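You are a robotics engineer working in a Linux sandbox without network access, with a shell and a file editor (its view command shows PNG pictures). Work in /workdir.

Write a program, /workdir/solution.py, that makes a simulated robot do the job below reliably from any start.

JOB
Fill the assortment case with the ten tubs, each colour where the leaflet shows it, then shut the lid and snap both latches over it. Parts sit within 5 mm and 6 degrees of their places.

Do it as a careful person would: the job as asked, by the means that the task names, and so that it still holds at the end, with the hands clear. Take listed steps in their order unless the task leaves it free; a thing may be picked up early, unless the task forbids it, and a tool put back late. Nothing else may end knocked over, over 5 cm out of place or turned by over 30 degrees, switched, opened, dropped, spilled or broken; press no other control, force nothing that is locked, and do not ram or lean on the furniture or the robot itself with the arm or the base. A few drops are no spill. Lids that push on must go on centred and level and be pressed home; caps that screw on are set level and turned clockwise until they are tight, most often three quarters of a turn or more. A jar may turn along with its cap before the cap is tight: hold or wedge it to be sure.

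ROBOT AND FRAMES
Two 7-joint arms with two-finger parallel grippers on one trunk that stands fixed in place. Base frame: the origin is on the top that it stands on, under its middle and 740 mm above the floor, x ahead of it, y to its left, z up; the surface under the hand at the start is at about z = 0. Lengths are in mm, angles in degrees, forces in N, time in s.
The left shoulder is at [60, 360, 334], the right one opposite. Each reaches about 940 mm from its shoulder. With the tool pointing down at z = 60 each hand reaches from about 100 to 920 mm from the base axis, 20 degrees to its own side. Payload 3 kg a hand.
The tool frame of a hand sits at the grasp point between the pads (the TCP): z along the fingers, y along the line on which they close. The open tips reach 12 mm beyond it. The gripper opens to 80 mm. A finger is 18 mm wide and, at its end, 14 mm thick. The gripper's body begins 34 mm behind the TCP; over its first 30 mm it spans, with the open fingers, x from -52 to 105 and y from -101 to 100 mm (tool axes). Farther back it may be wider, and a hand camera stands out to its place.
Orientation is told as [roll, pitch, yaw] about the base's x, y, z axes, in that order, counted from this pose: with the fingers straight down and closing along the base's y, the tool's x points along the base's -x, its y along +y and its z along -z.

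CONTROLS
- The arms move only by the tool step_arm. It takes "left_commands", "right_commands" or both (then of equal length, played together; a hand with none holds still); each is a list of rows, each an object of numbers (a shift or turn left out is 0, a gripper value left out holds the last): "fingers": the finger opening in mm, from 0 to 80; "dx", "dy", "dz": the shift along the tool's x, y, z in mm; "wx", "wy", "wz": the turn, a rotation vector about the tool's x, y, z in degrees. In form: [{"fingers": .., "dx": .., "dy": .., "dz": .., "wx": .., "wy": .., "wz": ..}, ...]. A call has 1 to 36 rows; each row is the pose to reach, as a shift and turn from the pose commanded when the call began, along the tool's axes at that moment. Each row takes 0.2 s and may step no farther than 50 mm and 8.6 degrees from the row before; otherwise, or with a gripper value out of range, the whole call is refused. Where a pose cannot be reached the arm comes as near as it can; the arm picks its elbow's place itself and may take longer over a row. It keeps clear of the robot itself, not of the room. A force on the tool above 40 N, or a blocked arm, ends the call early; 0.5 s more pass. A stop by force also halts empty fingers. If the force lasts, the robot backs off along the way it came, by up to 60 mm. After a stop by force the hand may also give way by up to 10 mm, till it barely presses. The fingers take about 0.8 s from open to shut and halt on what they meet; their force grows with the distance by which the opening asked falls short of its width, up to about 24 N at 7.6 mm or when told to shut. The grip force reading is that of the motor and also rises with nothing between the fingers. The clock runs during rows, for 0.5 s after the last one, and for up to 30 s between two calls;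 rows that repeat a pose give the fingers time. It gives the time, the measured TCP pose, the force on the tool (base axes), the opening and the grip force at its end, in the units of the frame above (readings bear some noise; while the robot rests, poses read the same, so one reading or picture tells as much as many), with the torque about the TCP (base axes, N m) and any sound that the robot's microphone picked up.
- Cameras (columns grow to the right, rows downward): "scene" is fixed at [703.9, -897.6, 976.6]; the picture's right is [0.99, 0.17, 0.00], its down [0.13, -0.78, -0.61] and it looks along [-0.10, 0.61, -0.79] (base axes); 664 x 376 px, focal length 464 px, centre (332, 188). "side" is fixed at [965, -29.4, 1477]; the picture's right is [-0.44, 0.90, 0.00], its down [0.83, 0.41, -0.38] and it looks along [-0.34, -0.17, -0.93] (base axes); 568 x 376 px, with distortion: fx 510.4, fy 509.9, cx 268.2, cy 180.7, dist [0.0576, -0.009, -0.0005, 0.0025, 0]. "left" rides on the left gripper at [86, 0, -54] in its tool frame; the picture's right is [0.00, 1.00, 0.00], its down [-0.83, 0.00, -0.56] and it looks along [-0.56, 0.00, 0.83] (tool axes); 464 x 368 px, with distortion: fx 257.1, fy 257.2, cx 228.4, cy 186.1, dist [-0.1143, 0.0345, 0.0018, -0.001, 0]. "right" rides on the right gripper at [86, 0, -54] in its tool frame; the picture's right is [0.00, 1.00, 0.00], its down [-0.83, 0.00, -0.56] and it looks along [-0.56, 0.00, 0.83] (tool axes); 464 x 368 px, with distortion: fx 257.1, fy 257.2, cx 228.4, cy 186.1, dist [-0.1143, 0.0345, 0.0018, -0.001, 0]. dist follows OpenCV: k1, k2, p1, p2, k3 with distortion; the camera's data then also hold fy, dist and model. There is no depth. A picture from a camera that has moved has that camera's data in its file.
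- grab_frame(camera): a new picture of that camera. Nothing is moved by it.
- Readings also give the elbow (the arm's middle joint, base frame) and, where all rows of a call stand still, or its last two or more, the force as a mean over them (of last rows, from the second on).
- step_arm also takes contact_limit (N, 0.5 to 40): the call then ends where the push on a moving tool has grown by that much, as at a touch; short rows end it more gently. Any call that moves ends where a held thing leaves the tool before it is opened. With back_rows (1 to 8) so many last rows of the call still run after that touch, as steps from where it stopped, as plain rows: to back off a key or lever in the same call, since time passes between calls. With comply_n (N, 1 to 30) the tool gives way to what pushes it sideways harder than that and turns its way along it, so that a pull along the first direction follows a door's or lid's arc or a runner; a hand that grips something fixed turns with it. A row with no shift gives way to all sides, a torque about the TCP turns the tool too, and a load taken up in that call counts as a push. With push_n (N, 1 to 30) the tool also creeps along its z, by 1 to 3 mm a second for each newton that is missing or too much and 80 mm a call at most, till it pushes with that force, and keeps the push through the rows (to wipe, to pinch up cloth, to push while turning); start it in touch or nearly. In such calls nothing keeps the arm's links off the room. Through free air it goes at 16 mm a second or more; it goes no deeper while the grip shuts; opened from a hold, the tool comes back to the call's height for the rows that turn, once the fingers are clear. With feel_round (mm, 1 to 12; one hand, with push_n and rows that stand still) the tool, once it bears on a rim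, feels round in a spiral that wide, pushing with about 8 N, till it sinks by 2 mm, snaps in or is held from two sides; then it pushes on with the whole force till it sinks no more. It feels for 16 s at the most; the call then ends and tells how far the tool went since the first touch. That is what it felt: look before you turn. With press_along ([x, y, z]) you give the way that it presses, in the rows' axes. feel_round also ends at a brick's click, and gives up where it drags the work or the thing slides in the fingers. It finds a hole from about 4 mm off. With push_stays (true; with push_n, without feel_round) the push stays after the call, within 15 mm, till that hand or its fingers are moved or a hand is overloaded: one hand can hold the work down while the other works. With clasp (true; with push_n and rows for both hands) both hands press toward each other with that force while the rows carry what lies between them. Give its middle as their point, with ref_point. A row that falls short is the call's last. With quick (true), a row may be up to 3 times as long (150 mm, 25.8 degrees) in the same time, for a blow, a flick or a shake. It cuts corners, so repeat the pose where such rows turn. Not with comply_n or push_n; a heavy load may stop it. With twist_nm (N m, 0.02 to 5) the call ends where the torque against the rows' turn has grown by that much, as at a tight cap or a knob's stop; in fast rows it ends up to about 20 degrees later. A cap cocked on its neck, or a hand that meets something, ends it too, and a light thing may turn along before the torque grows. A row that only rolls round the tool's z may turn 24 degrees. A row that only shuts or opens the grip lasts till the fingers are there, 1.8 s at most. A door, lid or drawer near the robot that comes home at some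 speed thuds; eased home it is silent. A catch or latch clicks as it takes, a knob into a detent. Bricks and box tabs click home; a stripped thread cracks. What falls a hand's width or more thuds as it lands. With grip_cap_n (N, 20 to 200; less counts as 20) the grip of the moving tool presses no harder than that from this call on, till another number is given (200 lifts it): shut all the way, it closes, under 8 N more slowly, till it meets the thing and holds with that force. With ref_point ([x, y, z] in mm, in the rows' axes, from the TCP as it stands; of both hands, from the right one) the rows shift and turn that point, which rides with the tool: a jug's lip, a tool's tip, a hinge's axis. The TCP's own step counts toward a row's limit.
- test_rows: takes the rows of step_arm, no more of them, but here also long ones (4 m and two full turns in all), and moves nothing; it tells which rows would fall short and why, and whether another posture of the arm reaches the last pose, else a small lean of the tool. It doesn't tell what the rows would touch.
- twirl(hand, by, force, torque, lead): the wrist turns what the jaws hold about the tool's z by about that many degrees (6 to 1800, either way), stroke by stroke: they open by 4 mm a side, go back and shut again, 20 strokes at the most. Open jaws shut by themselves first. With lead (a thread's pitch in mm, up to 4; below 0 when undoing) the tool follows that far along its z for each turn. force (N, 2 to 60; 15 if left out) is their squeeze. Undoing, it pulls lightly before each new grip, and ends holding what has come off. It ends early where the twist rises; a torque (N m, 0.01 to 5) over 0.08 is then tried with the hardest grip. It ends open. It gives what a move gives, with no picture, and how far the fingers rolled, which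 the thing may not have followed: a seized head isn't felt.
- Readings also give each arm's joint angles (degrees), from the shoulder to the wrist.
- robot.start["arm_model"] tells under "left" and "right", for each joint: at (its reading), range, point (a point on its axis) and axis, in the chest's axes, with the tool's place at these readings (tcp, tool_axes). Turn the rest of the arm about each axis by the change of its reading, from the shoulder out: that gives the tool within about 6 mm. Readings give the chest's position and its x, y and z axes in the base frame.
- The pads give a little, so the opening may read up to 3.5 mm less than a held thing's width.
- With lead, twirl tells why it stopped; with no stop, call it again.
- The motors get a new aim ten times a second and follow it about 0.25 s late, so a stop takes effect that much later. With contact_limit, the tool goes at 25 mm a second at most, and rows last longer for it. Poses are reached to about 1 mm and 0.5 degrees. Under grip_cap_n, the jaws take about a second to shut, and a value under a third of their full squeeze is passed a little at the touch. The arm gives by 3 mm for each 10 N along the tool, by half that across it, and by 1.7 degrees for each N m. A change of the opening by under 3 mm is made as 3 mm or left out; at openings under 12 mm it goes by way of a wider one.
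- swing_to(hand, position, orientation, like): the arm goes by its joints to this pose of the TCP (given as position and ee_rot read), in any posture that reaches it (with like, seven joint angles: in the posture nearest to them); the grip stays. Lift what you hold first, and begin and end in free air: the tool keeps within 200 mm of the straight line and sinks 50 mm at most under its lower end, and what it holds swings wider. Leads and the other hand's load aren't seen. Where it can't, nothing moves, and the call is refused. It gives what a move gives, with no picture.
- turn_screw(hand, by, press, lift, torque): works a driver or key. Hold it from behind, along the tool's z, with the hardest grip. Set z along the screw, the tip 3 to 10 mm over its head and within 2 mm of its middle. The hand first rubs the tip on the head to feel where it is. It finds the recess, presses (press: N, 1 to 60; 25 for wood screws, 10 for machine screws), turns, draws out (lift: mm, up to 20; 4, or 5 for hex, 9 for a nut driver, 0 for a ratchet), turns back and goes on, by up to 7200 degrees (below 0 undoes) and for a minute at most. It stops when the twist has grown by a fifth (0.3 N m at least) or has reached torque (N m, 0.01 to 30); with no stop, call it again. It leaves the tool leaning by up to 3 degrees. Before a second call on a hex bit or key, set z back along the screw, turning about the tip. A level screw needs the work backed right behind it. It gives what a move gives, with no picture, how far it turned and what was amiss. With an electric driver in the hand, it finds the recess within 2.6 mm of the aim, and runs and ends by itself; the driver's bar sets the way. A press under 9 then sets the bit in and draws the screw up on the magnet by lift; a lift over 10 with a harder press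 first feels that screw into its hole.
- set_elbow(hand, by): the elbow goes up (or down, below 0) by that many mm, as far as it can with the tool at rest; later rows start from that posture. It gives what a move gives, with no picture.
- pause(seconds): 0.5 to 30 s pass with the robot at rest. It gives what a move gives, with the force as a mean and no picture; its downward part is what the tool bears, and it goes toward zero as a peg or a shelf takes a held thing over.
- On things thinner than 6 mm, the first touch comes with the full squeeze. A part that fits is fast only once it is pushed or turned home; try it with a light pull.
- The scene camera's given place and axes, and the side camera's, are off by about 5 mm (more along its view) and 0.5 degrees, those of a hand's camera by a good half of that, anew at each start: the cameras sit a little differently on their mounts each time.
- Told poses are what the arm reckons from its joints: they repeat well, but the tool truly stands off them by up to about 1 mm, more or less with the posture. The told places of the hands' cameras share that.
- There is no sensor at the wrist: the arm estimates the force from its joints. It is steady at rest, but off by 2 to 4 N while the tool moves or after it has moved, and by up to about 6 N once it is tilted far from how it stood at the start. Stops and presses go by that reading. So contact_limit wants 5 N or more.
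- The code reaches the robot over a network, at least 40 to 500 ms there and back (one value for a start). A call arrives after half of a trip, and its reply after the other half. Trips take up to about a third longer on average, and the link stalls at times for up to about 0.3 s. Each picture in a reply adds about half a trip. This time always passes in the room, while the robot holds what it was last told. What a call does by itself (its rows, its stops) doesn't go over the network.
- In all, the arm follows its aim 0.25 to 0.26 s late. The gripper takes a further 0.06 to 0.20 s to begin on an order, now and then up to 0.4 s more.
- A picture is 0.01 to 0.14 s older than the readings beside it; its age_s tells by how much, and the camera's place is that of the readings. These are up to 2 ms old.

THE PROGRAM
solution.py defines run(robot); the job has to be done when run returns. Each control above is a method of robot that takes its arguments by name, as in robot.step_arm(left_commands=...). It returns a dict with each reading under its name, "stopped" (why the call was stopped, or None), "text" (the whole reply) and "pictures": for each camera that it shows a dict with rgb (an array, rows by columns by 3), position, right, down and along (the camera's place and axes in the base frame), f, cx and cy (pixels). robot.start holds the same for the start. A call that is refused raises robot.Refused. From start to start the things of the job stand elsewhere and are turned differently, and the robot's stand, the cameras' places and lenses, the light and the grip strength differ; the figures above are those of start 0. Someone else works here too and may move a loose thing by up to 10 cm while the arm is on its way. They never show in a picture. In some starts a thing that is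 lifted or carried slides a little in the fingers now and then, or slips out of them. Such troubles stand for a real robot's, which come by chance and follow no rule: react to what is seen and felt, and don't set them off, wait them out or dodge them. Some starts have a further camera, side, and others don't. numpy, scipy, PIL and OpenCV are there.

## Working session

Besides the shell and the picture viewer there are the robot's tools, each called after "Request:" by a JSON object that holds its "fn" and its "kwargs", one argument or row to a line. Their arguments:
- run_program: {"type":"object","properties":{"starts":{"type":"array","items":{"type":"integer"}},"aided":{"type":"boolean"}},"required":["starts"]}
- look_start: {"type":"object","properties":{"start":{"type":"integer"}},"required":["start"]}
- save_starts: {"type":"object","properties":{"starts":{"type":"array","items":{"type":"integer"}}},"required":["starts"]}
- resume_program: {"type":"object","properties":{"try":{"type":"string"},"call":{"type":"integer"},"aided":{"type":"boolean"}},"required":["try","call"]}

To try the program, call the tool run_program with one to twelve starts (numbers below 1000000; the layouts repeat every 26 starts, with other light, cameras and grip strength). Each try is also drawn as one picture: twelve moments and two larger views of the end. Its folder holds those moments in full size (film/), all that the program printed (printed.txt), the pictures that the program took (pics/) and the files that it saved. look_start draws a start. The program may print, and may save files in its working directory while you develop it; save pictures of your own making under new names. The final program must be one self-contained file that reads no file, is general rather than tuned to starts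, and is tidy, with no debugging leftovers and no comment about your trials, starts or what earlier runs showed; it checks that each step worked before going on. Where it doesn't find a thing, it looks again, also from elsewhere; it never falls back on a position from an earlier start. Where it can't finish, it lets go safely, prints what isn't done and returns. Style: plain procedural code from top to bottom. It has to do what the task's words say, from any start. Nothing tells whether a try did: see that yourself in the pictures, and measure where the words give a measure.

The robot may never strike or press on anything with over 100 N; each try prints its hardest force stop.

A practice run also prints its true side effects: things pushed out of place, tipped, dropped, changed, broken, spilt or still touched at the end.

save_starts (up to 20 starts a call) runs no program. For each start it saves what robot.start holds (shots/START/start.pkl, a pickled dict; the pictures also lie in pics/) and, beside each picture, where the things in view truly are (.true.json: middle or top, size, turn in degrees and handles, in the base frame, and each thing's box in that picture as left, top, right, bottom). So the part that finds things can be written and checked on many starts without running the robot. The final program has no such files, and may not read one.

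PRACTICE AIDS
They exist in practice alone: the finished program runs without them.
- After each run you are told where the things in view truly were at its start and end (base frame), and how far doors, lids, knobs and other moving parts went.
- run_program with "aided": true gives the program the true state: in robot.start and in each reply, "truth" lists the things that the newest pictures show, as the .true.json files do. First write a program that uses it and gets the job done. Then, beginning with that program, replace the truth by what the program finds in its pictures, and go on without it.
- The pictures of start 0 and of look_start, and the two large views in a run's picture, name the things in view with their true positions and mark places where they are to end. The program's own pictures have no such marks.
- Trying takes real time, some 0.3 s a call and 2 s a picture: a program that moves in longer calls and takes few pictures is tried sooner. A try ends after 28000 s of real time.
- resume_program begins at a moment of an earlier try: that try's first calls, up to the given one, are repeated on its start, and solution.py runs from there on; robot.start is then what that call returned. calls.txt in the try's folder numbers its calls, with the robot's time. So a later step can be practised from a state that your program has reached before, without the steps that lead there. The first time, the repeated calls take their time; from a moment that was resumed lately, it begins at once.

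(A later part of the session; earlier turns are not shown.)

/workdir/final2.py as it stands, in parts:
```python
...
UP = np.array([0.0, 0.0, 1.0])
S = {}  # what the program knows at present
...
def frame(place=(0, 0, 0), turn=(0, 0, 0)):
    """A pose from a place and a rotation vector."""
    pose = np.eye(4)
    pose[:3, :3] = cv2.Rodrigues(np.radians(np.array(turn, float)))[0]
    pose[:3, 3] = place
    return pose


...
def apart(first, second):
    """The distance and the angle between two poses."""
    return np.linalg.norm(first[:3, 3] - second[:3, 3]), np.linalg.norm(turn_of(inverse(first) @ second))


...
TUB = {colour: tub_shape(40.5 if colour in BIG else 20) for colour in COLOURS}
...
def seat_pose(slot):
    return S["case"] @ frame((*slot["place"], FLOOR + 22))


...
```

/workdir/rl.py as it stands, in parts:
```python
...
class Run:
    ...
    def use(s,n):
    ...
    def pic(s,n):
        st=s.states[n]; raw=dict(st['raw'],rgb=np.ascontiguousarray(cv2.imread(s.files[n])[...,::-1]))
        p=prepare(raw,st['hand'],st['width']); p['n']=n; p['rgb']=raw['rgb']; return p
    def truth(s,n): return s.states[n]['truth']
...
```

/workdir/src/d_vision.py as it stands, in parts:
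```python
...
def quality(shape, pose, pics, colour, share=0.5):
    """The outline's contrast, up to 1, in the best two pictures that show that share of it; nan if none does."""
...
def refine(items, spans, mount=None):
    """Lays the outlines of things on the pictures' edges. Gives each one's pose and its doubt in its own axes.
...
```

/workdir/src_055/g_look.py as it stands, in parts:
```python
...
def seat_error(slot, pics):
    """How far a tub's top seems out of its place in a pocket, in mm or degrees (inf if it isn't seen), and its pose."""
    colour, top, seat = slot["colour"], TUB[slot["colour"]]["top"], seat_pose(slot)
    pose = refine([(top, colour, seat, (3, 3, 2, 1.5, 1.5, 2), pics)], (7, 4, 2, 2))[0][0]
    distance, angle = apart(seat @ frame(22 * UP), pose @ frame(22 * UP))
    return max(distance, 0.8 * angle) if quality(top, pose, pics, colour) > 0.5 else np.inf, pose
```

```bash
cd /workdir && cat src/h_job.py
```

```text
# ---------------------------------------------------------------- filling the case

def forget(tub):
    S["tubs"] = [other for other in S["tubs"] if other is not tub]


def holding(hand):
    return bool(S["held"]) and -8 < opening(hand) - S["held"]["width"] < 4


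def check_hold(hand, pic):
    """Measures how the tub sits in the fingers. False if it is gone or can't be made out."""
    if not holding(hand):
        return False
    pose, merit = find_held(pic, S["held"]["colour"], S["held"]["grip"])
    if merit > 190:
        S["held"]["grip"] = inverse(pose) @ pic["tool"]
    return merit > 190


def take(plan):
    """Looks at a tub once more from close by, grips it and lifts it. True if it is in the fingers."""
    hand, tub, grip, colour = plan["hand"], plan["tub"], plan["grip"], plan["tub"]["colour"]
    planned = tub["pose"] @ grip
    hover = shifted(planned, plan["back"])
    onward = plan["release"] and [hover, *gates(hand, hover, plan["release"][0]), *plan["release"]]
    if not take_turn(hand) or not any(travel(hand, hover, plan["spread"], [planned, *rest]) for rest in (onward, [])):
        S["barred"].append((hand, planned))
        S["missed"].append(planned)
        return False
    seen = find_again(unhidden(snap(hand), tub["pose"][:3, 3], things(tub)), tub)
    if seen is None:
        S["missed"].append(planned)
        forget(tub)
        return False
    tub["pose"] = seen
    pose = tub["pose"] @ grip
    cost, back, spread = way_in(tub, grip, plan["width"], things(tub))
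    if cost == np.inf or max(apart(pose, planned)) > 12:
        return False
    play(hand, glide(tool(hand), shifted(pose, back), 15) + glide(shifted(pose, back), shifted(pose, 0.4 * back), 20), spread)
    forget(tub)
    if feel(hand, pose) < 3:
        set_fingers(hand, 0)
        S["held"] = dict(colour=colour, grip=grip, width=plan["width"], origin=pose)
    if not holding(hand):
        S["missed"].append(pose)
        set_fingers(hand, spread)
        S["held"] = None
    move(hand, shifted(tool(hand), back), 12)
    return holding(hand)


def let_go(hand):
    set_fingers(hand, S["held"]["width"] + 16)
    S["held"] = None
    move(hand, shifted(tool(hand), 80 * UP), 15)


def release_for(hand, slot):
    """The tool's poses with the held tub just over the case and at its release, or None."""
    held = S["held"]
    return best_release(hand, tool(hand), held["colour"], held["grip"], held["width"], slot)[1] if holding(hand) else None


def carry(hand, slot):
    """Takes the held tub to the front of the case, as far as there is a low way."""
    poses = release_for(hand, slot)
    stations = gates(hand, tool(hand), poses[0]) if poses else []
    while stations and holding(hand):
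        go_along(hand, route(hand, stations.pop(0), onward=stations + poses))


def put_in(hand, slot):
    """Lowers the held tub into its pocket and lets it go. False if it is still held or was lost on the way."""
    just_located = False
    for _ in range(5):
        poses = release_for(hand, slot)
        if not poses or not travel(hand, poses[0], onward=poses[1:]):
            return False
        pic = snap(hand)
        poses = check_hold(hand, pic) and release_for(hand, slot)
        if not poses:
            return False
        if max(apart(tool(hand), poses[0])) > 14:
            continue
        if just_located or not case_has_moved(pic):
            S["case_seen_by"] = None
            move(hand, poses[0])
            feel(hand, poses[1])
            if holding(hand) and held_solid(tool(hand))[:, 2].min() < RIM - 12:
                let_go(hand)
                return True
            move(hand, shifted(poses[0], 20 * UP))
        just_located = holding(hand) and bool(locate_case(hand))
    return False


def level_with_rim(hand):
    return -3.5 < apply(tool(hand), TIPS)[:, 2].min() - RIM < 0.8


def press_home(hand, slot, pose):
    """Feels a tub's top with shut fingertips; if it stands proud, presses on it and works its foot toward its place.

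    Tells whether it is level with the rim in the end, or None if it can't be touched.
    """
    top, toward = apply(pose, 22 * UP), (apply(seat_pose(slot), -22 * UP) - apply(pose, -22 * UP)) * [1, 1, 0]
    toward += S["case"][:3, 1] * np.sign(slot["place"][1])  # a foot most often hangs on the middle divider
    way = toward / max(np.linalg.norm(toward), 1)
    zigzag = [np.clip(toward + 2 * way, -7, 7) * min(n / 6, 1) + np.cross(way, UP) * 3 * np.sin(n * np.pi / 2) for n in range(15)]
    for yaw, pitch in ((90, -12), (-90, 22), (90, -25), (-90, 35)):
        touch = frame(top - 3 * way, (0, 0, heading(S["case"]))) @ tool_pose((0, 0, 0), yaw, pitch)
        touch = shifted(touch, UP * (max(top[2], RIM) - apply(touch, TIPS)[:, 2].min()))
        clear = gap(apply(touch, HAND), things()) > 3 and gap(hand_solids(touch, 0), [tub_solid(tub) for tub in S["tubs"]]) > 8
        if clear and travel(hand, shifted(touch, 20 * UP), 0, [touch]):
            feel(hand, shifted(touch, -8 * UP), 7, 2)
            if not level_with_rim(hand):
                wipe(hand, [shifted(tool(hand), shift) for shift in zigzag[:1] + zigzag])
            level = level_with_rim(hand)
            play(hand, glide(tool(hand), shifted(tool(hand), 80 * UP), 15), [0, 0, 80, 80, 80, 80])
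            return level
    return None


def check_seat(hand, slot, pics):
    """Marks a pocket as filled if its tub is seen in it and feels level with the rim."""
    slot["checks"], slot["filled"] = slot["checks"] + 1, False
    error, pose = seat_error(slot, pics + locate_case(hand)) if pics else (np.inf, None)
    if error == np.inf:
        error, pose = seat_error(slot, locate_case(hand) + look_from(hand, views_round(hand, seat_pose(slot)[:3, 3], 290, 15), 3))
    for _ in range(2):
        if not slot["filled"] and error < 14:
            level = press_home(hand, slot, pose)
            if error > 3 or not level:
                error, pose = seat_error(slot, [snap(hand)] + locate_case(hand))
            by_sight = level is None and error < (2.2 if slot["colour"] in BIG else 2.9)
            slot["filled"] = by_sight or error < 4.8 and (level or slot["checks"] > 2)


def set_down(hand):
    """Stands the held tub on a free place, or else where it came from, and lets it go once it touches."""
    held = S["held"]
    was_upright = (held["origin"] @ inverse(held["grip"]))[2, 2] > 0.8
    for _ in range(4):
        spot = best_spot(hand, held["colour"], held["grip"], was_upright)
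        pose = held["origin"] if spot is None else spot
        if travel(hand, shifted(pose, 65 * UP), onward=[pose]) and holding(hand):
            check_hold(hand, snap(hand))
            feel(hand, shifted(pose, -12 * UP), 6)
            if holding(hand) and (spot is None or held_solid(tool(hand))[:, 2].min() < 22):
                let_go(hand)
                return
            move(hand, shifted(pose, 80 * UP))
        if not holding(hand):
            return
        S["spots"] = [(rough, place) for rough, place in S["spots"] if np.linalg.norm((place - pose[:3, 3])[:2]) > 70]


def slide(plan):
    """Presses the fingertips on a tub's top and drags it along."""
    hand, poses = plan["hand"], plan["slide"]
    S["detours"].append(plan["tub"]["colour"])
    if take_turn(hand) and travel(hand, shifted(poses[0], 25 * UP), plan["spread"], poses):
        if 1 < feel(hand, shifted(poses[0], -8 * UP), 6, 2) < 16:
            wipe(hand, poses[:1] + poses)
        move(hand, shifted(tool(hand), 80 * UP))
    forget(plan["tub"])


def study(tub):
    """Looks at a tub from close by. What was seen from afar stands if that shows nothing."""
    missing = len(missing_colours())
    forget(tub)
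    search_near(tub["pose"][:3, 3])
    if len(missing_colours()) > missing:
        S["tubs"].append(dict(tub, sure=True))


def next_move():
    """The next tub to move: into its pocket, else to a better place, else out of the way of one that can't be had.

    Tubs that lie loose in the case come first.
    """
    pairs = open_pairs()
    strays = [(next((slot for slot, paired in pairs if paired is tub), None), tub) for tub in S["tubs"] if in_case(tub)]
    for slot, tub in strays + pairs:
        if not tub["sure"]:
            return dict(tub=tub)
        plan = plan_move(tub, slot)
        if not plan and S["detours"].count(tub["colour"]) < 9 and (in_case(tub) or not strays):
            plan = plan_move(tub, None) or in_case(tub) and plan_slide(tub, slot)
        if plan:
            return plan
    for _, tub in () if strays else pairs:
        for other in sorted(S["tubs"], key=lambda other: apart(other["pose"], tub["pose"])[0]):
            plan = other is not tub and apart(other["pose"], tub["pose"])[0] < 130 and plan_move(other, None)
            if plan:
                return plan
    return None


def move_tub(plan):
    """Carries a plan out. Wherever the tub doesn't end in its pocket, it is looked for again."""
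    tub, hand, slot = plan["tub"], plan["hand"], plan.get("slot")
    missing, place = len(missing_colours()), tub["pose"][:3, 3]
    if slot and S["case_seen_by"] != hand:
        locate_case(hand)
    if "slide" in plan:
        slide(plan)
    elif take(plan):
        if check_hold(hand, snap(hand)) and slot:
            carry(hand, slot)
            if put_in(hand, slot):
                check_seat(hand, slot, [snap(hand)])
        if holding(hand):
            S["detours"].append(tub["colour"])
            set_down(hand)
        place = tool(hand)[:3, 3]
    if holding(S["hand"]):
        return
    S["held"] = None
    if len(missing_colours()) > missing:
        search_near(place)
    if len(missing_colours()) > missing:
        search()


def adopt_fallen():
    """Checks each empty pocket in which a tub of its colour is seen to stand, and looks again for what isn't seated there."""
    for slot, tub in itertools.product(S["slots"], S["tubs"]):
        in_place = tub["colour"] == slot["colour"] and apart(tub["pose"], seat_pose(slot))[0] < 10 and tub["pose"][2, 2] > 0.9
        if in_place and not slot["filled"] and slot["checks"] < 3:
            forget(tub)
            check_seat(nearer_hand(tub["pose"][:3, 3]), slot, [])
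            if not slot["filled"]:
                search_near(tub["pose"][:3, 3])


def all_seated():
    """Looks the filled case over from several sides. A pocket whose tub doesn't sit in it counts as empty again."""
    hand = nearer_hand(S["case"][:3, 3])
    pics = locate_case(hand) + look_from(hand, views_round(hand, apply(S["case"], 40 * UP), 300, 15), 2)
    for slot in S["slots"]:
        if seat_error(slot, pics)[0] > (3 if slot["colour"] in BIG else 4.2):
            check_seat(hand, slot, [])
    return all(slot["filled"] for slot in S["slots"])


def fill_case():
    search()
    for _ in range(45):
        adopt_fallen()
        if all(slot["filled"] for slot in S["slots"]) and all_seated():
            return True
        plan = next_move()
        if plan is None:
            S["tubs"], S["barred"] = [], []
            locate_case(nearer_hand(S["case"][:3, 3]))
            search()
            plan = next_move()
        if plan is None:
            return False
        if "hand" in plan:
            move_tub(plan)
        else:
            study(plan["tub"])
        if S["held"]:
            return False
    return False


# ---------------------------------------------------------------- the lid and the latches

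def lid_height(hand, limit):
    """Feels with the shut fingertips how high the lid's front stands."""
    tips = apply(inverse(S["case"]) @ tool(hand), TIPS)
    touch = shifted(tool(hand), S["case"][:3, :3] @ ((0, -60, LID_TOP) - np.r_[tips[:, 0].mean(), tips[:, 1:].min(0)]))
    play(hand, glide(tool(hand), shifted(touch, 22 * UP), 15), 0)
    feel(hand, shifted(touch, -8 * UP), limit, 2.5)
    height = LID_TOP + tool(hand)[2, 3] - touch[2, 3]
    move(hand, shifted(touch, 30 * UP))
    return height


def shut_lid():
    for _ in range(6):
        plan = plan_lid()
        plan = plan and locate_case(plan[0]) and plan_lid()
        if not plan:
            continue
        hand, poses, widths = plan
        if not take_turn(hand) or not travel(hand, shifted(poses[0], 50 * UP), widths[0], poses):
            S["barred"].append((hand, poses[0]))
            continue
        if feel(hand, poses[0]) > 3 or not play(hand, poses, widths):
            move(hand, shifted(tool(hand), 70 * UP))
            continue
        front = shifted(tool(hand), -10 * S["case"][:3, 1])
        play(hand, [front, *glide(front, shifted(front, 35 * UP), 15)])
        height = lid_height(hand, 7)
        if height > LID_TOP + 2:
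            height = lid_height(hand, 22)
        move(hand, shifted(tool(hand), 60 * UP))
        if height > LID_TOP - 3.5:
            S["lid"] = 0
            return height < LID_TOP + 3
    return False


def pinch_latch(hand, poses):
    """Raises a latch, holds the case down with the finger on the lid, and squeezes. True if the latch clicked.

    That finger stays on its spot and presses lightly at first, then harder the longer the latch holds out.
    """
    S["heard"], axes = "", S["case"][:3, :3]
    if feel(hand, poses[0]) < 3 and play(hand, poses[1:]):
        free = force(hand)
        move(hand, shifted(poses[-1], -4 * UP), 2)
        for width in np.arange(PINCH, 44, -3.5):
            excess = (force(hand) - free) @ axes - (0, -2, np.interp(width, (50, 68), (24, 13.5)))
            shift = np.clip(excess * (0, 0.12, 0.3), -3, 2) + (0, 1.1 * (width < PINCH), 0)
            if "click" in S["heard"] or not play(hand, [shifted(tool(hand), axes @ shift)] * 3, width):
                break
    play(hand, [shifted(tool(hand), axes @ (0, -3, rise)) for rise in range(8, 65, 8)], 80)
    return "click" in S["heard"]


def snap_latch(x):
    for _ in range(6):
        plan = plan_latch(x)
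        plan = plan and locate_case(plan[0]) and plan_latch(x)
        if not plan:
            S["barred"] = []
            continue
        hand, poses = plan
        if not take_turn(hand) or not travel(hand, shifted(poses[0], 45 * UP), PINCH, poses):
            S["barred"].append((hand, poses[0]))
        elif pinch_latch(hand, poses):
            S["latches"][x] = 0
            return True
    return False


# ---------------------------------------------------------------- the job

def do_job():
    """Gives what was left undone, or None."""
    for hand in reversed(HANDS):
        move(hand, raised(tool(hand), 380))
    if not survey():
        return "nothing was done: the case or the leaflet's plan wasn't found"
    if not fill_case():
        empty = ", ".join(slot["colour"] for slot in S["slots"] if not slot["filled"])
        return f"tubs not seated ({empty}); the lid and the latches are open"
    if not shut_lid():
        return "the lid isn't shut and the latches are open"
    left = [x for x in LATCH_X if not snap_latch(x)]
    return f"{len(left)} of the two latches didn't click" if left else None


def clear_away():
    """Sets down what is still held and takes both hands out of the way."""
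    hand = S["hand"]
    if holding(hand):
        feel(hand, shifted(tool(hand), -UP * tool(hand)[2, 3]), 6)
        let_go(hand)
    for hand in (*HANDS, HANDS[0]):
        park(hand)


def run(robot):
    start = robot.start
    chest = frame(start["chest position"])
    chest[:3, :3] = np.transpose(start["chest axes"])
    S.clear()
    S.update(robot=robot, now=dict(start), chest=chest, hand="right", heard="", grey={}, wood={}, case=None, case_seen_by=None,
             table_end=None, leaflet=None, slots=[], tubs=[], spots=[], held=None, missed=[], barred=[], detours=[],
             lid=LID_OPEN, latches={x: LATCH_OPEN for x in LATCH_X}, eye={hand: np.eye(4) for hand in HANDS})
    S["shoulder"] = {hand: arm(hand, joints(hand))[1][1] for hand in HANDS}
    S["mount"] = {hand: inverse(tool(hand)) @ told_pose(start["pictures"][hand]) for hand in HANDS}
    undone = do_job()
    clear_away()
    print(f"Not done: {undone}." if undone else "Done: ten tubs seated, the lid shut and both latches snapped.")
```

```bash
cd /workdir && cat src/d_vision.py && cat rl.py
```

```text
# ---------------------------------------------------------------- pictures

LINEAR = ((np.arange(256) / 255) ** 2.2).astype(np.float32)
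OVERSHOOT = (1 + 0.35 * ramp(np.arange(256), 245, 254)).astype(np.float32)  # a clipped channel is brighter than it shows
WOOD = np.array([1.6, 1.0, 0.5], np.float32)
KNUCKLES = np.array(list(itertools.product([10], (-58, -55, -52, 52, 55, 58), (-16, -19, -22))))  # of the open fingers


def told_pose(raw):
    pose = frame(raw["position"])
    pose[:3, :3] = np.transpose([raw["right"], raw["down"], raw["along"]])
    return pose


def wood_tone(pic):
    """The colour of the table's wood in this camera. The hand's own grey, taken once, tells which pixels may be wood."""
    hand, colours = pic["hand"], pic["light"][::3, ::3].reshape(-1, 3)
    if hand not in S["grey"]:
        S["grey"][hand] = np.median(sample(pic["light"], project(pic, apply(pic["tool"], KNUCKLES))), 0) + 0.002
        S["wood"][hand] = WOOD * S["grey"][hand]
    red, green, blue = (colours / S["grey"][hand]).T
    woody = (red > 1.12 * green) & (red < 2.05 * green) & (blue < 0.81 * green) & (blue > 0.31 * green)
    if woody.mean() > 0.08:
        S["wood"][hand] = np.median(colours[woody & (green > 0.8 * np.median(green[woody]))], 0)
    return S["wood"][hand]


def prepare(raw, hand, width):
    """A picture in linear light, balanced on the table's wood, with the fingers masked out."""
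    light, told = LINEAR[raw["rgb"]], told_pose(raw)
    pic = dict(hand=hand, told=told, tool=told @ inverse(S["mount"][hand]), light=light, maps={},
               focal=np.array([raw["f"], raw.get("fy", raw["f"])]), centre=np.array([raw["cx"], raw["cy"]]),
               dist=raw.get("dist", np.zeros(5)), clear=np.pad(np.ones(np.subtract(light.shape[:2], 6), np.float32), 3))
    pic["light"] = light * (WOOD / wood_tone(pic))
    pic["tint"] = pic["light"] * OVERSHOOT[raw["rgb"]]
    pic["clear"] = blanked(pic["clear"], pic, apply(pic["tool"], finger_solids(width)), grow=7)
    return pic


def snap(hand):
    return prepare(S["robot"].grab_frame(camera=hand)["pictures"][hand], hand, opening(hand))


def camera(pic):
    return pic["told"] @ S["eye"][pic["hand"]]


def project(pic, points):
    local = apply(inverse(camera(pic)), points)
    x, y = np.moveaxis(local[..., :2] / np.maximum(local[..., 2:], 1), -1, 0)
    k1, k2, p1, p2, k3 = pic["dist"]
    r2 = np.minimum(x * x + y * y, 2)
    gain = 1 + r2 * (k1 + r2 * (k2 + r2 * k3))
    bent = [x * gain + 2 * p1 * x * y + p2 * (r2 + 2 * x * x), y * gain + 2 * p2 * x * y + p1 * (r2 + 2 * y * y)]
    return np.clip(np.stack(bent, -1) * pic["focal"] + pic["centre"], -3000, 3000)


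def sample(image, pixels):
    flat = np.resize(pixels.astype(np.float32).reshape(-1, 2), (pixels.size // 2048 + 1, 1024, 2))
    values = cv2.remap(image, flat, None, cv2.INTER_LINEAR)
    return values.reshape(-1, *image.shape[2:])[:pixels.size // 2].reshape(pixels.shape[:-1] + image.shape[2:])


def blanked(image, pic, solids, grow=2):
    """A copy of an image with the outlines of solids blanked."""
    image = image.copy()
    for solid in solids:
        first, second = solid[EDGES[:, 0]], solid[EDGES[:, 1]]
        points = (first + np.linspace(0, 1, 7)[:, None, None] * (second - first)).reshape(-1, 3)
        points = points[apply(inverse(camera(pic)), points)[:, 2] > 15]
        if len(points):
            hull = cv2.convexHull(np.round(project(pic, points)).astype(np.int32))
            cv2.fillConvexPoly(image, hull, 0)
            cv2.polylines(image, [hull], True, 0, 2 * grow + 1)
    return image


def masked(pic, solids):
    """The picture without the parts that these solids hide."""
    return dict(pic, clear=blanked(pic["clear"], pic, solids, grow=3))


def likeness(pic, colour):
    """For each pixel, from 0 to 1, how much it looks like a colour of tub, like wood, or like anything but wood."""
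    if colour not in pic["maps"]:
        red, green, blue = cv2.split(cv2.GaussianBlur(pic["tint"], (0, 0), 0.6) + 0.004)
        most, least = np.maximum(np.maximum(red, green), blue), np.minimum(np.minimum(red, green), blue)
        strength = 1 - least / most
        hue = (green - blue) / np.maximum(red - blue, 1e-3)
        warm = ramp(red / most, 0.85, 1)
        if colour == "red":
            like = warm * ramp(strength, 0.4, 0.6) * ramp(hue, 0.16, 0.09) * ramp(hue, -0.3, -0.15)
        elif colour == "orange":
            like = warm * ramp(strength - 0.6 * np.clip(hue - 0.2, 0, 1), 0.74, 0.84) * ramp(hue, 0.08, 0.13) * ramp(hue, 0.35, 0.27)
        elif colour == "yellow":
            like = warm * ramp(strength + 0.6 * np.clip(hue - 0.48, 0, 0.2), 0.79, 0.89) * ramp(hue, 0.27, 0.35)
        elif colour == "green":
            like = ramp(green / np.maximum(red, blue), 1.2, 1.7)
        elif colour == "blue":
            like = ramp(blue / np.maximum(red, green), 1.3, 1.8)
        elif colour == "white":
            brightest = cv2.dilate(cv2.medianBlur(least, 5), np.ones((19, 19)))
            like = ramp(strength, 0.6, 0.4) * ramp(least, 0.25, 0.55) * ramp(least / brightest, 0.4, 0.75)
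        elif colour == "wood":
            like = warm * ramp(strength, 0.42, 0.58) * ramp(strength, 0.92, 0.85) * ramp(hue, 0.15, 0.25) * ramp(hue, 0.75, 0.62)
        else:
            like = 1 - likeness(pic, "wood")
        pic["maps"][colour] = like.astype(np.float32)
    return pic["maps"][colour]


def facing(shape, poses, pic, colour):
    """Which faces show their colour to the camera. White shows only on faces that look up into the light."""
    eyes = np.einsum("nji,nj->ni", poses[:, :3, :3], camera(pic)[:3, 3] - poses[:, :3, 3])
    shown = eyes @ shape["normals"].T > shape["levels"]
    if colour == "white":
        shown &= poses[:, 2, :3] @ shape["normals"].T > 0.6
    return np.c_[shown, np.zeros(len(poses))]


def contrast(shape, poses, pic, colour, image, width):
    """For many poses: how far the colour lies just inside the outline and not outside, and how much outline shows."""
    first, second, left, right = shape["edges"].T
    shown = facing(shape, poses, pic, colour)
    corners = project(pic, shape["corners"] @ poses[:, :3, :3].transpose(0, 2, 1) + poses[:, None, :3, 3])
    along = corners[:, second] - corners[:, first]
    length = np.linalg.norm(along, axis=-1) + 1e-6
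    side = shown[:, left] - shown[:, right]
    inward = (along[..., ::-1] * [1, -1] * (width * side / length)[..., None])[:, :, None]
    pixels = corners[:, first, None] + along[:, :, None] * np.linspace(0.12, 0.88, 5)[:, None]
    weight = sample(pic["clear"], pixels) * (length * abs(side))[..., None] / 5
    step = sample(image, pixels + inward) - sample(image, pixels - 1.4 * inward)
    return (step * weight).sum((1, 2)), weight.sum((1, 2)), (length * abs(side)).sum(1)


def sharpness(shape, poses, pic):
    """For many poses: how far the picture has edges, of whatever colours, where the solid's edges would show."""
    first, second, left, right = shape["edges"].T
    shown, corners = facing(shape, poses, pic, None), shape["corners"]
    points = corners[first, None] + (corners[second] - corners[first])[:, None] * np.linspace(0.1, 0.9, 6)[:, None]
    pixels = project(pic, points.reshape(-1, 3) @ poses[:, :3, :3].transpose(0, 2, 1) + poses[:, None, :3, 3])
    pixels = pixels.reshape(len(poses), *points.shape[:2], 2)
    along = pixels[:, :, -1] - pixels[:, :, 0]
    length = np.linalg.norm(along, axis=-1) + 1e-6
    across = (along[..., ::-1] * [2, -2] / length[..., None])[:, :, None]
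    clear, tone = sample(pic["clear"], pixels), np.log(cv2.GaussianBlur(pic["light"], (0, 0), 0.8) + 0.03)
    steps = (sample(tone, pixels + across) - sample(tone, pixels - across)) * clear[..., None]
    step = np.linalg.norm(steps.sum(2), axis=-1) / (clear.sum(2) + 1e-6)
    return (clear.mean(2) * length * np.maximum(shown[:, left], shown[:, right]) * (step / (step + 0.3) - 0.4)).sum(1)


def pixels_per_mm(pic, place):
    return pic["focal"][0] / max(apply(inverse(camera(pic)), place)[2], 50)


def fitness(shape, poses, pic, colour, image, width):
    """For many poses: the length of outline that the picture bears out, less a share of all that should show."""
    scale = pixels_per_mm(pic, poses[0, :3, 3])
    total, seen, _ = contrast(shape, poses, pic, colour, image, max(width * scale, 1.7))
    return (total - 0.25 * seen) / scale


def quality(shape, pose, pics, colour, share=0.5):
    """The outline's contrast, up to 1, in the best two pictures that show that share of it; nan if none does."""
    found = []
    for pic in pics:
        width = max(2 * pixels_per_mm(pic, pose[:3, 3]), 1.7)
        total, seen, whole = contrast(shape, pose[None], pic, colour, likeness(pic, colour), width)
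        if seen[0] > share * whole[0]:
            found.append(total[0] / seen[0])
    return np.mean(sorted(found)[-2:]) if found else np.nan


def climb(shape, poses, pics, colour, images, blurs, shake, keep):
    """Shakes many poses about, keeps what fits the pictures better, and drops the worst from round to round."""
    rng = np.random.default_rng(len(poses))
    for blur, count in zip(blurs, keep):
        soft = [cv2.GaussianBlur(image, (0, 0), 0.5 * blur * pixels_per_mm(pic, poses[0, :3, 3]))
                for pic, image in zip(pics, images)]
        tries = int(np.clip(300 / len(poses), 1, 60))
        for _ in range(1 if tries == 1 else 3):
            noise = rng.normal(size=(len(poses), tries, 6)) * shake * blur * rng.uniform(0.1, 1, (len(poses), tries, 1))
            noise[:, 0] = 0
            noise, trial = noise.reshape(-1, 6), np.repeat(poses, tries, 0)
            trial[:, :3, :3] = Rotation.from_rotvec(noise[:, 3:], degrees=True).as_matrix() @ trial[:, :3, :3]
            trial[:, :3, 3] += noise[:, :3]
            score = sum(fitness(shape, trial, pic, colour, image, blur) for pic, image in zip(pics, soft))
            best = score.reshape(-1, tries).argmax(1) + np.arange(len(poses)) * tries
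            poses, score = trial[best], score[best]
        poses = poses[np.argsort(-score)[:count]]
    return poses


def edge_marks(shape, pose, pic, colour, span):
    """Points on a solid's outline, how a shift of each moves it outward in the picture, and how far off the edge is.

    Without a colour, all edges that face the camera count, and any sharp change in the picture.
    A black thing's edges are those at which it gets lighter outward.
    """
    shown = facing(shape, pose[None], pic, colour)[0]
    corners = apply(pose, shape["corners"])
    points, ways = [np.zeros((0, 3))], [np.zeros((0, 3))]
    for first, second, left, right in shape["edges"]:
        if shown[left] != shown[right] or shown[left] and not colour:
            along = corners[second] - corners[first]
            length = np.linalg.norm(along)
            points.append(corners[first] + np.linspace(3, length - 3, int(length / 2.5))[:, None] * along / length)
            ways.append(np.tile(along if shown[left] else -along, (len(points[-1]), 1)))
    points, ways = np.vstack(points), np.vstack(ways)
    pixels = project(pic, points)
    slope = np.stack([project(pic, points + 0.1 * axis) - pixels for axis in np.eye(3)], -1) / 0.1
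    outward = np.einsum("nij,nj->ni", slope, ways)[:, ::-1] * [-1, 1]
    outward /= np.linalg.norm(outward, axis=1, keepdims=True) + 1e-9
    steps = np.arange(-span - 3, span + 3.1, 0.5)
    lines = pixels[:, None] + outward[:, None] * steps[:, None]
    rise = gaussian_filter1d(sample(pic["light"], lines), 1.6, axis=1, order=1)
    change = np.linalg.norm(rise.clip(0) if colour == "black" else rise, axis=-1)
    if colour:
        like = sample(likeness(pic, colour), lines)
        drop = ramp(np.roll(like, 5, 1) - np.roll(like, -5, 1), 0, 1)
    else:
        drop = ramp(change / np.linalg.norm(sample(pic["light"], pixels) + 0.03, axis=-1)[:, None], 0, 0.04)
    peak = (change >= np.roll(change, 1, 1)) & (change > np.roll(change, -1, 1)) & (abs(steps) <= span)
    merit = peak * np.sqrt(change) * drop * (1 - 0.5 * (steps / span) ** 2) * sample(pic["clear"], lines)
    rows, at = np.arange(len(points)), np.clip(merit.argmax(1), 1, len(steps) - 2)
    before, top, after = (change[rows, at + k] for k in (-1, 0, 1))
    offset = steps[at] + 0.25 * (before - after) / np.minimum(before - 2 * top + after, -1e-9)
    weight = np.where(merit[rows, at] > 0, ramp(drop[rows, at], 0.15, 0.6), 0)
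    good = weight > 0
    return points[good], np.einsum("ni,nij->nj", outward, slope)[good], offset[good], weight[good]


def motion_rows(points, pull, pose):
    """How edge points move in the picture with a shift (mm) and a turn (degrees) of a pose about its own axes."""
    return np.c_[pull @ pose[:3, :3], np.radians(np.cross(points - pose[:3, 3], pull) @ pose[:3, :3])]


def refine(items, spans, mount=None):
    """Lays the outlines of things on the pictures' edges. Gives each one's pose and its doubt in its own axes.

    An item is (outline, colour, pose, how far it may move, pictures).
    Where mount names a hand, the mounting of its camera is solved for as well.
    """
    poses = [item[2] for item in items]
    spread = np.concatenate([item[3] for item in items] + [[2.5] * 3 + [0.25] * 3 if mount else [1e-4] * 6])
    stiffness, moved = np.diag(1 / spread ** 2), np.zeros(len(spread))
    for span in spans:
        rows, offsets, weights = [np.zeros((0, len(spread)))], [[]], [[]]
        for n, (shape, colour, _, _, pics) in enumerate(items):
            for pic in pics:
                points, pull, offset, weight = edge_marks(shape, poses[n], pic, colour, span)
                rows.append(np.zeros((len(points), len(spread))))
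                rows[-1][:, 6 * n:6 * n + 6] = motion_rows(points, pull, poses[n])
                rows[-1][:, -6:] = -motion_rows(points, pull, camera(pic))
                offsets.append(offset)
                weights.append(weight)
        rows, offsets, weights = np.vstack(rows), np.concatenate(offsets), np.concatenate(weights)
        step = np.zeros(len(spread))
        for softness in np.geomspace(span, span / 4, 5):
            trust = weights / (1 + ((offsets - rows @ step) / softness) ** 2)
            normal = rows.T @ (rows * trust[:, None]) + stiffness
            step = np.linalg.solve(normal, rows.T @ (trust * offsets) - stiffness @ moved)
        moved += step
        poses = [pose @ frame(part[:3], part[3:]) for pose, part in zip(poses, step.reshape(-1, 6))]
        if mount:
            S["eye"][mount] = S["eye"][mount] @ frame(step[-6:-3], step[-3:])
    return list(zip(poses, np.sqrt(np.diag(np.linalg.inv(normal))).reshape(-1, 6)))
import sys,time,glob,pickle,types,os,copy
for f in sorted(glob.glob('/workdir/src/[a-y]_*.py')): exec(compile(open(f).read(),f,'exec'))
np.set_printoptions(suppress=True,linewidth=200,precision=1)
class Run:
    def __init__(s,name):
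        s.dir='/workdir/runs/'+name; d=pickle.load(open(s.dir+'/states.pkl','rb')); s.states=d['states']; s.end=d['end']; s.spots=d['spots']
        fs=sorted((f for f in glob.glob(s.dir+'/pics/*.png') if not os.path.basename(f).startswith('000')),key=lambda f:int(os.path.basename(f).split('_')[0]))
        s.files=dict(zip(s.states,fs))
        if len(fs)!=len(s.states): print('pics',len(fs),'states',len(s.states))
    def use(s,n):
        S.clear(); S.update(copy.deepcopy(s.states[n]['S'])); S['spots']=s.spots; S.setdefault('table_end',None)
        if 'grey' not in S:
            if not hasattr(s,'grey'):
                S['grey']={}; keep=dict(S['wood'])
                for h in HANDS:
                    ks=[k for k in s.states if s.states[k]['hand']==h]
                    if ks: s.pic(ks[0])
                s.grey=S['grey']; s.wood=dict(S['wood'])
            S['grey']=dict(s.grey); S['wood']=dict(s.wood)
    def pic(s,n):
        st=s.states[n]; raw=dict(st['raw'],rgb=np.ascontiguousarray(cv2.imread(s.files[n])[...,::-1]))
        p=prepare(raw,st['hand'],st['width']); p['n']=n; p['rgb']=raw['rgb']; return p
    def truth(s,n): return s.states[n]['truth']
def case_truth(T):
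    c=[t for t in T if t['name']=='assortment case'][0]; return frame([*c['centre'][:2],0],(0,0,c['yaw']))@frame((0,2.7,0))
def draw(pic,items,k=2,dim=True):
    im=(pic['rgb'][...,::-1]*((0.6+0.4*pic['clear'][...,None]) if dim else 1)).astype(np.uint8); im=cv2.resize(im,None,fx=k,fy=k,interpolation=cv2.INTER_CUBIC)
    for it in items:
        sh,T=it[:2]; col=it[2] if len(it)>2 else (255,0,255)
        vis=facing(sh,T[None],pic,'')[0]; C=apply(T,sh['corners'])
        for a,b,l,r in sh['edges']:
            if vis[l] or vis[r]:
                uv=project(pic,C[a]+np.linspace(0,1,8)[:,None]*(C[b]-C[a])); cv2.polylines(im,[np.round((uv*k+(k-1)/2)*16).astype(np.int32)],False,col,1,cv2.LINE_AA,4)
    return im
def crop(im,pic,place,r,k):
    c=(project(pic,np.array(place))*k).astype(int); im=cv2.copyMakeBorder(im,r,r,r,r,cv2.BORDER_CONSTANT); c=np.clip(c,0,np.array(im.shape[1::-1])-2*r)
    return im[c[1]:c[1]+2*r,c[0]:c[0]+2*r]
def tile(out,ims,cols):
    H=max(i.shape[0] for i in ims);W=max(i.shape[1] for i in ims); m=np.zeros((H*((len(ims)+cols-1)//cols),W*cols,3),np.uint8)
    for n,i in enumerate(ims): m[n//cols*H:n//cols*H+i.shape[0],n%cols*W:n%cols*W+i.shape[1]]=i
    cv2.imwrite(out,m)
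```

```bash
cd /workdir && cat > t14.py <<'EOF'
from rl import *
"""seat quality for empty pockets vs filled ones (by the truth)"""
emp=[];ful=[]
for d in sorted(glob.glob('runs/0[3-5]*_start*')):
    if not os.path.exists(d+'/states.pkl') or int(d[5:8]) not in (35,48,50,56): continue
    R=Run(d[5:])
    ns=[int(l[:4]) for l in open(d+'/log.txt') if 'locate_case = True' in l]
    ks=[n for n in ns if n in R.states and R.states[n]['S']['lid'] and not R.states[n]['S']['held']]
    for n in ks[::4]:
        R.use(n); pic=R.pic(n)
        for slot in S['slots']:
            colour, top, seat = slot["colour"], TUB[slot["colour"]]["top"], seat_pose(slot)
            T=[t for t in R.truth(n) or [] if t['name'].startswith(colour)]
            pose = refine([(top, colour, seat, (3, 3, 2, 1.5, 1.5, 2), [pic])], (7, 4, 2, 2))[0][0]
            q=quality(top,pose,[pic],colour)
            dist,ang=apart(seat @ frame(22 * UP), pose @ frame(22 * UP))
            (ful if slot['filled'] else emp).append((float(q),d[5:],n,colour,round(float(max(dist,.8*ang)),1),slot['checks']))
e=[x for x in emp if x[0]==x[0]]; f=[x for x in ful if x[0]==x[0]]
print(len(e),len(f))
print('empty, no check yet', sorted([x for x in e if x[5]==0],reverse=True)[:25])
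print('filled', sorted(f)[:20])
EOF
time python3 t14.py 2>&1 | tail -20
```

```text
761 639
empty, no check yet [(0.27272575277015354, '048_start101', 943, 'yellow', 6.8, 0), (0.27233538333120094, '048_start101', 433, 'yellow', 8.6, 0), (0.2640865305435462, '035_start86', 142, 'yellow', 8.1, 0), (0.24735662025030578, '050_start215', 183, 'yellow', 8.7, 0), (0.22979555633433088, '048_start100', 464, 'green', 10.8, 0), (0.2295689975649875, '050_start212', 258, 'green', 9.5, 0), (0.22931897384139865, '050_start219', 415, 'green', 11.3, 0), (0.2272255078391241, '035_start77', 229, 'green', 11.1, 0), (0.22597873557009754, '035_start74', 302, 'green', 11.4, 0), (0.22297959691674765, '050_start210', 226, 'green', 10.7, 0), (0.2227594012902147, '050_start212', 346, 'green', 10.0, 0), (0.22213944832123453, '035_start80', 341, 'green', 10.9, 0), (0.22097123670288032, '050_start223', 393, 'green', 11.1, 0), (0.22096451425422933, '050_start213', 221, 'green', 9.8, 0), (0.21864930956645304, '048_start101', 433, 'red', 3.2, 0), (0.21683327153317936, '050_start230', 415, 'green', 11.1, 0), (0.21587082744730504, '035_start86', 388, 'green', 9.5, 0), (0.2130487861373007, '048_start104', 466, 'green', 10.9, 0), (0.20825572931587566, '035_start84', 318, 'green', 10.2, 0), (0.20317853379306167, '035_start86', 244, 'green', 9.4, 0), (0.19928099343472222, '050_start213', 318, 'green', 9.0, 0), (0.18277564485611308, '050_start225', 165, 'yellow', 8.6, 0), (0.16112222546125396, '035_start75', 149, 'yellow', 9.2, 0), (0.1602949883540846, '056_start313', 55, 'white', 6.3, 0), (0.1595063025143583, '050_start212', 176, 'yellow', 7.6, 0)]
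filled [(0.3335824725413241, '056_start313', 400, 'yellow', 0.6, 3), (0.5047552305117969, '050_start223', 226, 'red', 5.2, 1), (0.5088775497747278, '050_start223', 446, 'red', 5.7, 1), (0.5248893639709404, '050_start211', 373, 'orange', 3.2, 1), (0.5395174936597671, '035_start83', 319, 'red', 2.4, 1), (0.551479724218256, '050_start215', 183, 'red', 1.8, 1), (0.5607585600918631, '050_start223', 393, 'red', 4.8, 1), (0.5693026297010857, '050_start217', 462, 'green', 3.8, 1), (0.6138988730825898, '050_start210', 331, 'red', 2.5, 1), (0.6248740525879387, '035_start86', 244, 'red', 2.1, 1), (0.6286514592808321, '050_start211', 155, 'red', 1.9, 1), (0.632538676765952, '050_start216', 157, 'red', 0.7, 1), (0.6351911333216731, '056_start313', 400, 'orange', 1.5, 2), (0.6446872814472703, '035_start86', 244, 'red', 3.0, 1), (0.648220444156038, '050_start216', 271, 'red', 2.0, 1), (0.6784969017913866, '035_start86', 142, 'red', 2.0, 1), (0.6804518883030194, '035_start79', 349, 'yellow', 2.6, 1), (0.6891468737939687, '050_start230', 415, 'red', 3.7, 1), (0.6924210352125003, '035_start77', 312, 'red', 4.9, 1), (0.6938374352271585, '050_start212', 346, 'red', 4.4, 1)]
real	0m11.900s
user	0m11.446s
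sys	0m0.298s
```

```bash
cd /workdir && sed -i 's/quality(top, pose, pics, colour) > 0.5 else np.inf/quality(top, pose, pics, colour) > 0.36 else np.inf/' src/g_look.py && grep -n "0.36" src/g_look.py && cat src/[a-y]_*.py > solution.py && python3 chk.py; cp solution.py final3.py; rm -rf src_057; cp -r src src_057; wc -l solution.py
```

```text
128:    return max(distance, 0.8 * angle) if quality(top, pose, pics, colour) > 0.36 else np.inf, pose
unused ['run']
1752 lines, longest 138
['    print(f"Not done: {undone}." if undone else "Done: ten tubs seated, the lid shut and both latches snapped.")']
1752 solution.py
```

Request:
{"fn": "run_program", "kwargs": {
  "starts": [313]
}}

```text
start 313: the program ran to its end; ended at 631 s after 422 calls; force stops 0; side effects: none; picture: runs/057_start313/film.png
truly, at the start (base frame, mm): assortment case middle [474.0, -220.0, 26.0], turned 78.0 degrees; red tub middle [471.0, -432.0, 34.0], turned 87.0 degrees; yellow tub middle [563.0, -508.0, 34.0], turned 87.0 degrees; yellow tub middle [481.0, 63.0, 34.0], turned 43.0 degrees; green tub middle [594.0, -417.0, 34.0], turned -1.0 degrees; white tub middle [445.0, 144.0, 34.0], turned 6.0 degrees; orange tub middle [495.0, -606.0, 34.0], turned -143.0 degrees; blue tub middle [577.0, -606.0, 34.0], turned 179.0 degrees; green tub middle [549.0, -33.0, 34.0], turned -54.0 degrees; blue tub middle [472.0, -22.0, 34.0], turned 90.0 degrees; red tub middle [568.0, 50.0, 34.0], turned 90.0 degrees; right case latch middle [563.0, -161.0, 35.0], turned to 65.0 degrees (shut 0.0, open 65.0); case lid middle [391.0, -202.0, 113.0], turned to 108.0 degrees (shut 0.0, open 108.0); right tub board middle [520.0, 50.0, 6.0], turned 90.0 degrees; left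 tub board middle [515.0, -506.0, 6.0], turned 87.0 degrees; left case latch middle [532.0, -308.0, 35.0], turned to 65.0 degrees (shut 0.0, open 65.0)
truly, at the end (base frame, mm): assortment case middle [472.0, -219.0, 26.0], turned 78.0 degrees; red tub middle [475.0, -326.0, 28.0], turned 78.0 degrees; yellow tub middle [483.0, -286.0, 28.0], turned 77.0 degrees; yellow tub middle [491.0, -245.0, 28.0], turned 79.0 degrees; green tub middle [500.0, -205.0, 28.0], turned 78.0 degrees; white tub middle [513.0, -145.0, 28.0], turned 79.0 degrees; orange tub middle [424.0, -294.0, 28.0], turned -102.0 degrees; blue tub middle [436.0, -233.0, 28.0], turned -102.0 degrees; green tub middle [446.0, -193.0, 28.0], turned -102.0 degrees; blue tub middle [455.0, -152.0, 28.0], turned 77.0 degrees; red tub middle [462.0, -112.0, 28.0], turned 78.0 degrees; blue cloth middle [514.0, 482.0, 20.0], its own corners [[509.0, 362.0, 1.0], [471.0, 474.0, 3.0], [592.0, 540.0, 1.0], [570.0, 415.0, 1.0]], 29% lying open; left tub board middle [515.0, -506.0, 6.0], turned 87.0 degrees
truly, parts that move: right case latch turns from 0 (shut) to 65 (open) degrees: 65 at the start, 0 to 65 on the way, 0 at the end; case lid turns from 0 (shut) to 108 (open) degrees: 108 at the start, -0 to 108 on the way, -0 at the end; left case latch turns from 0 (shut) to 65 (open) degrees: 65 at the start, -0 to 65 on the way, -0 at the end
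Done: ten tubs seated, the lid shut and both latches snapped.
```

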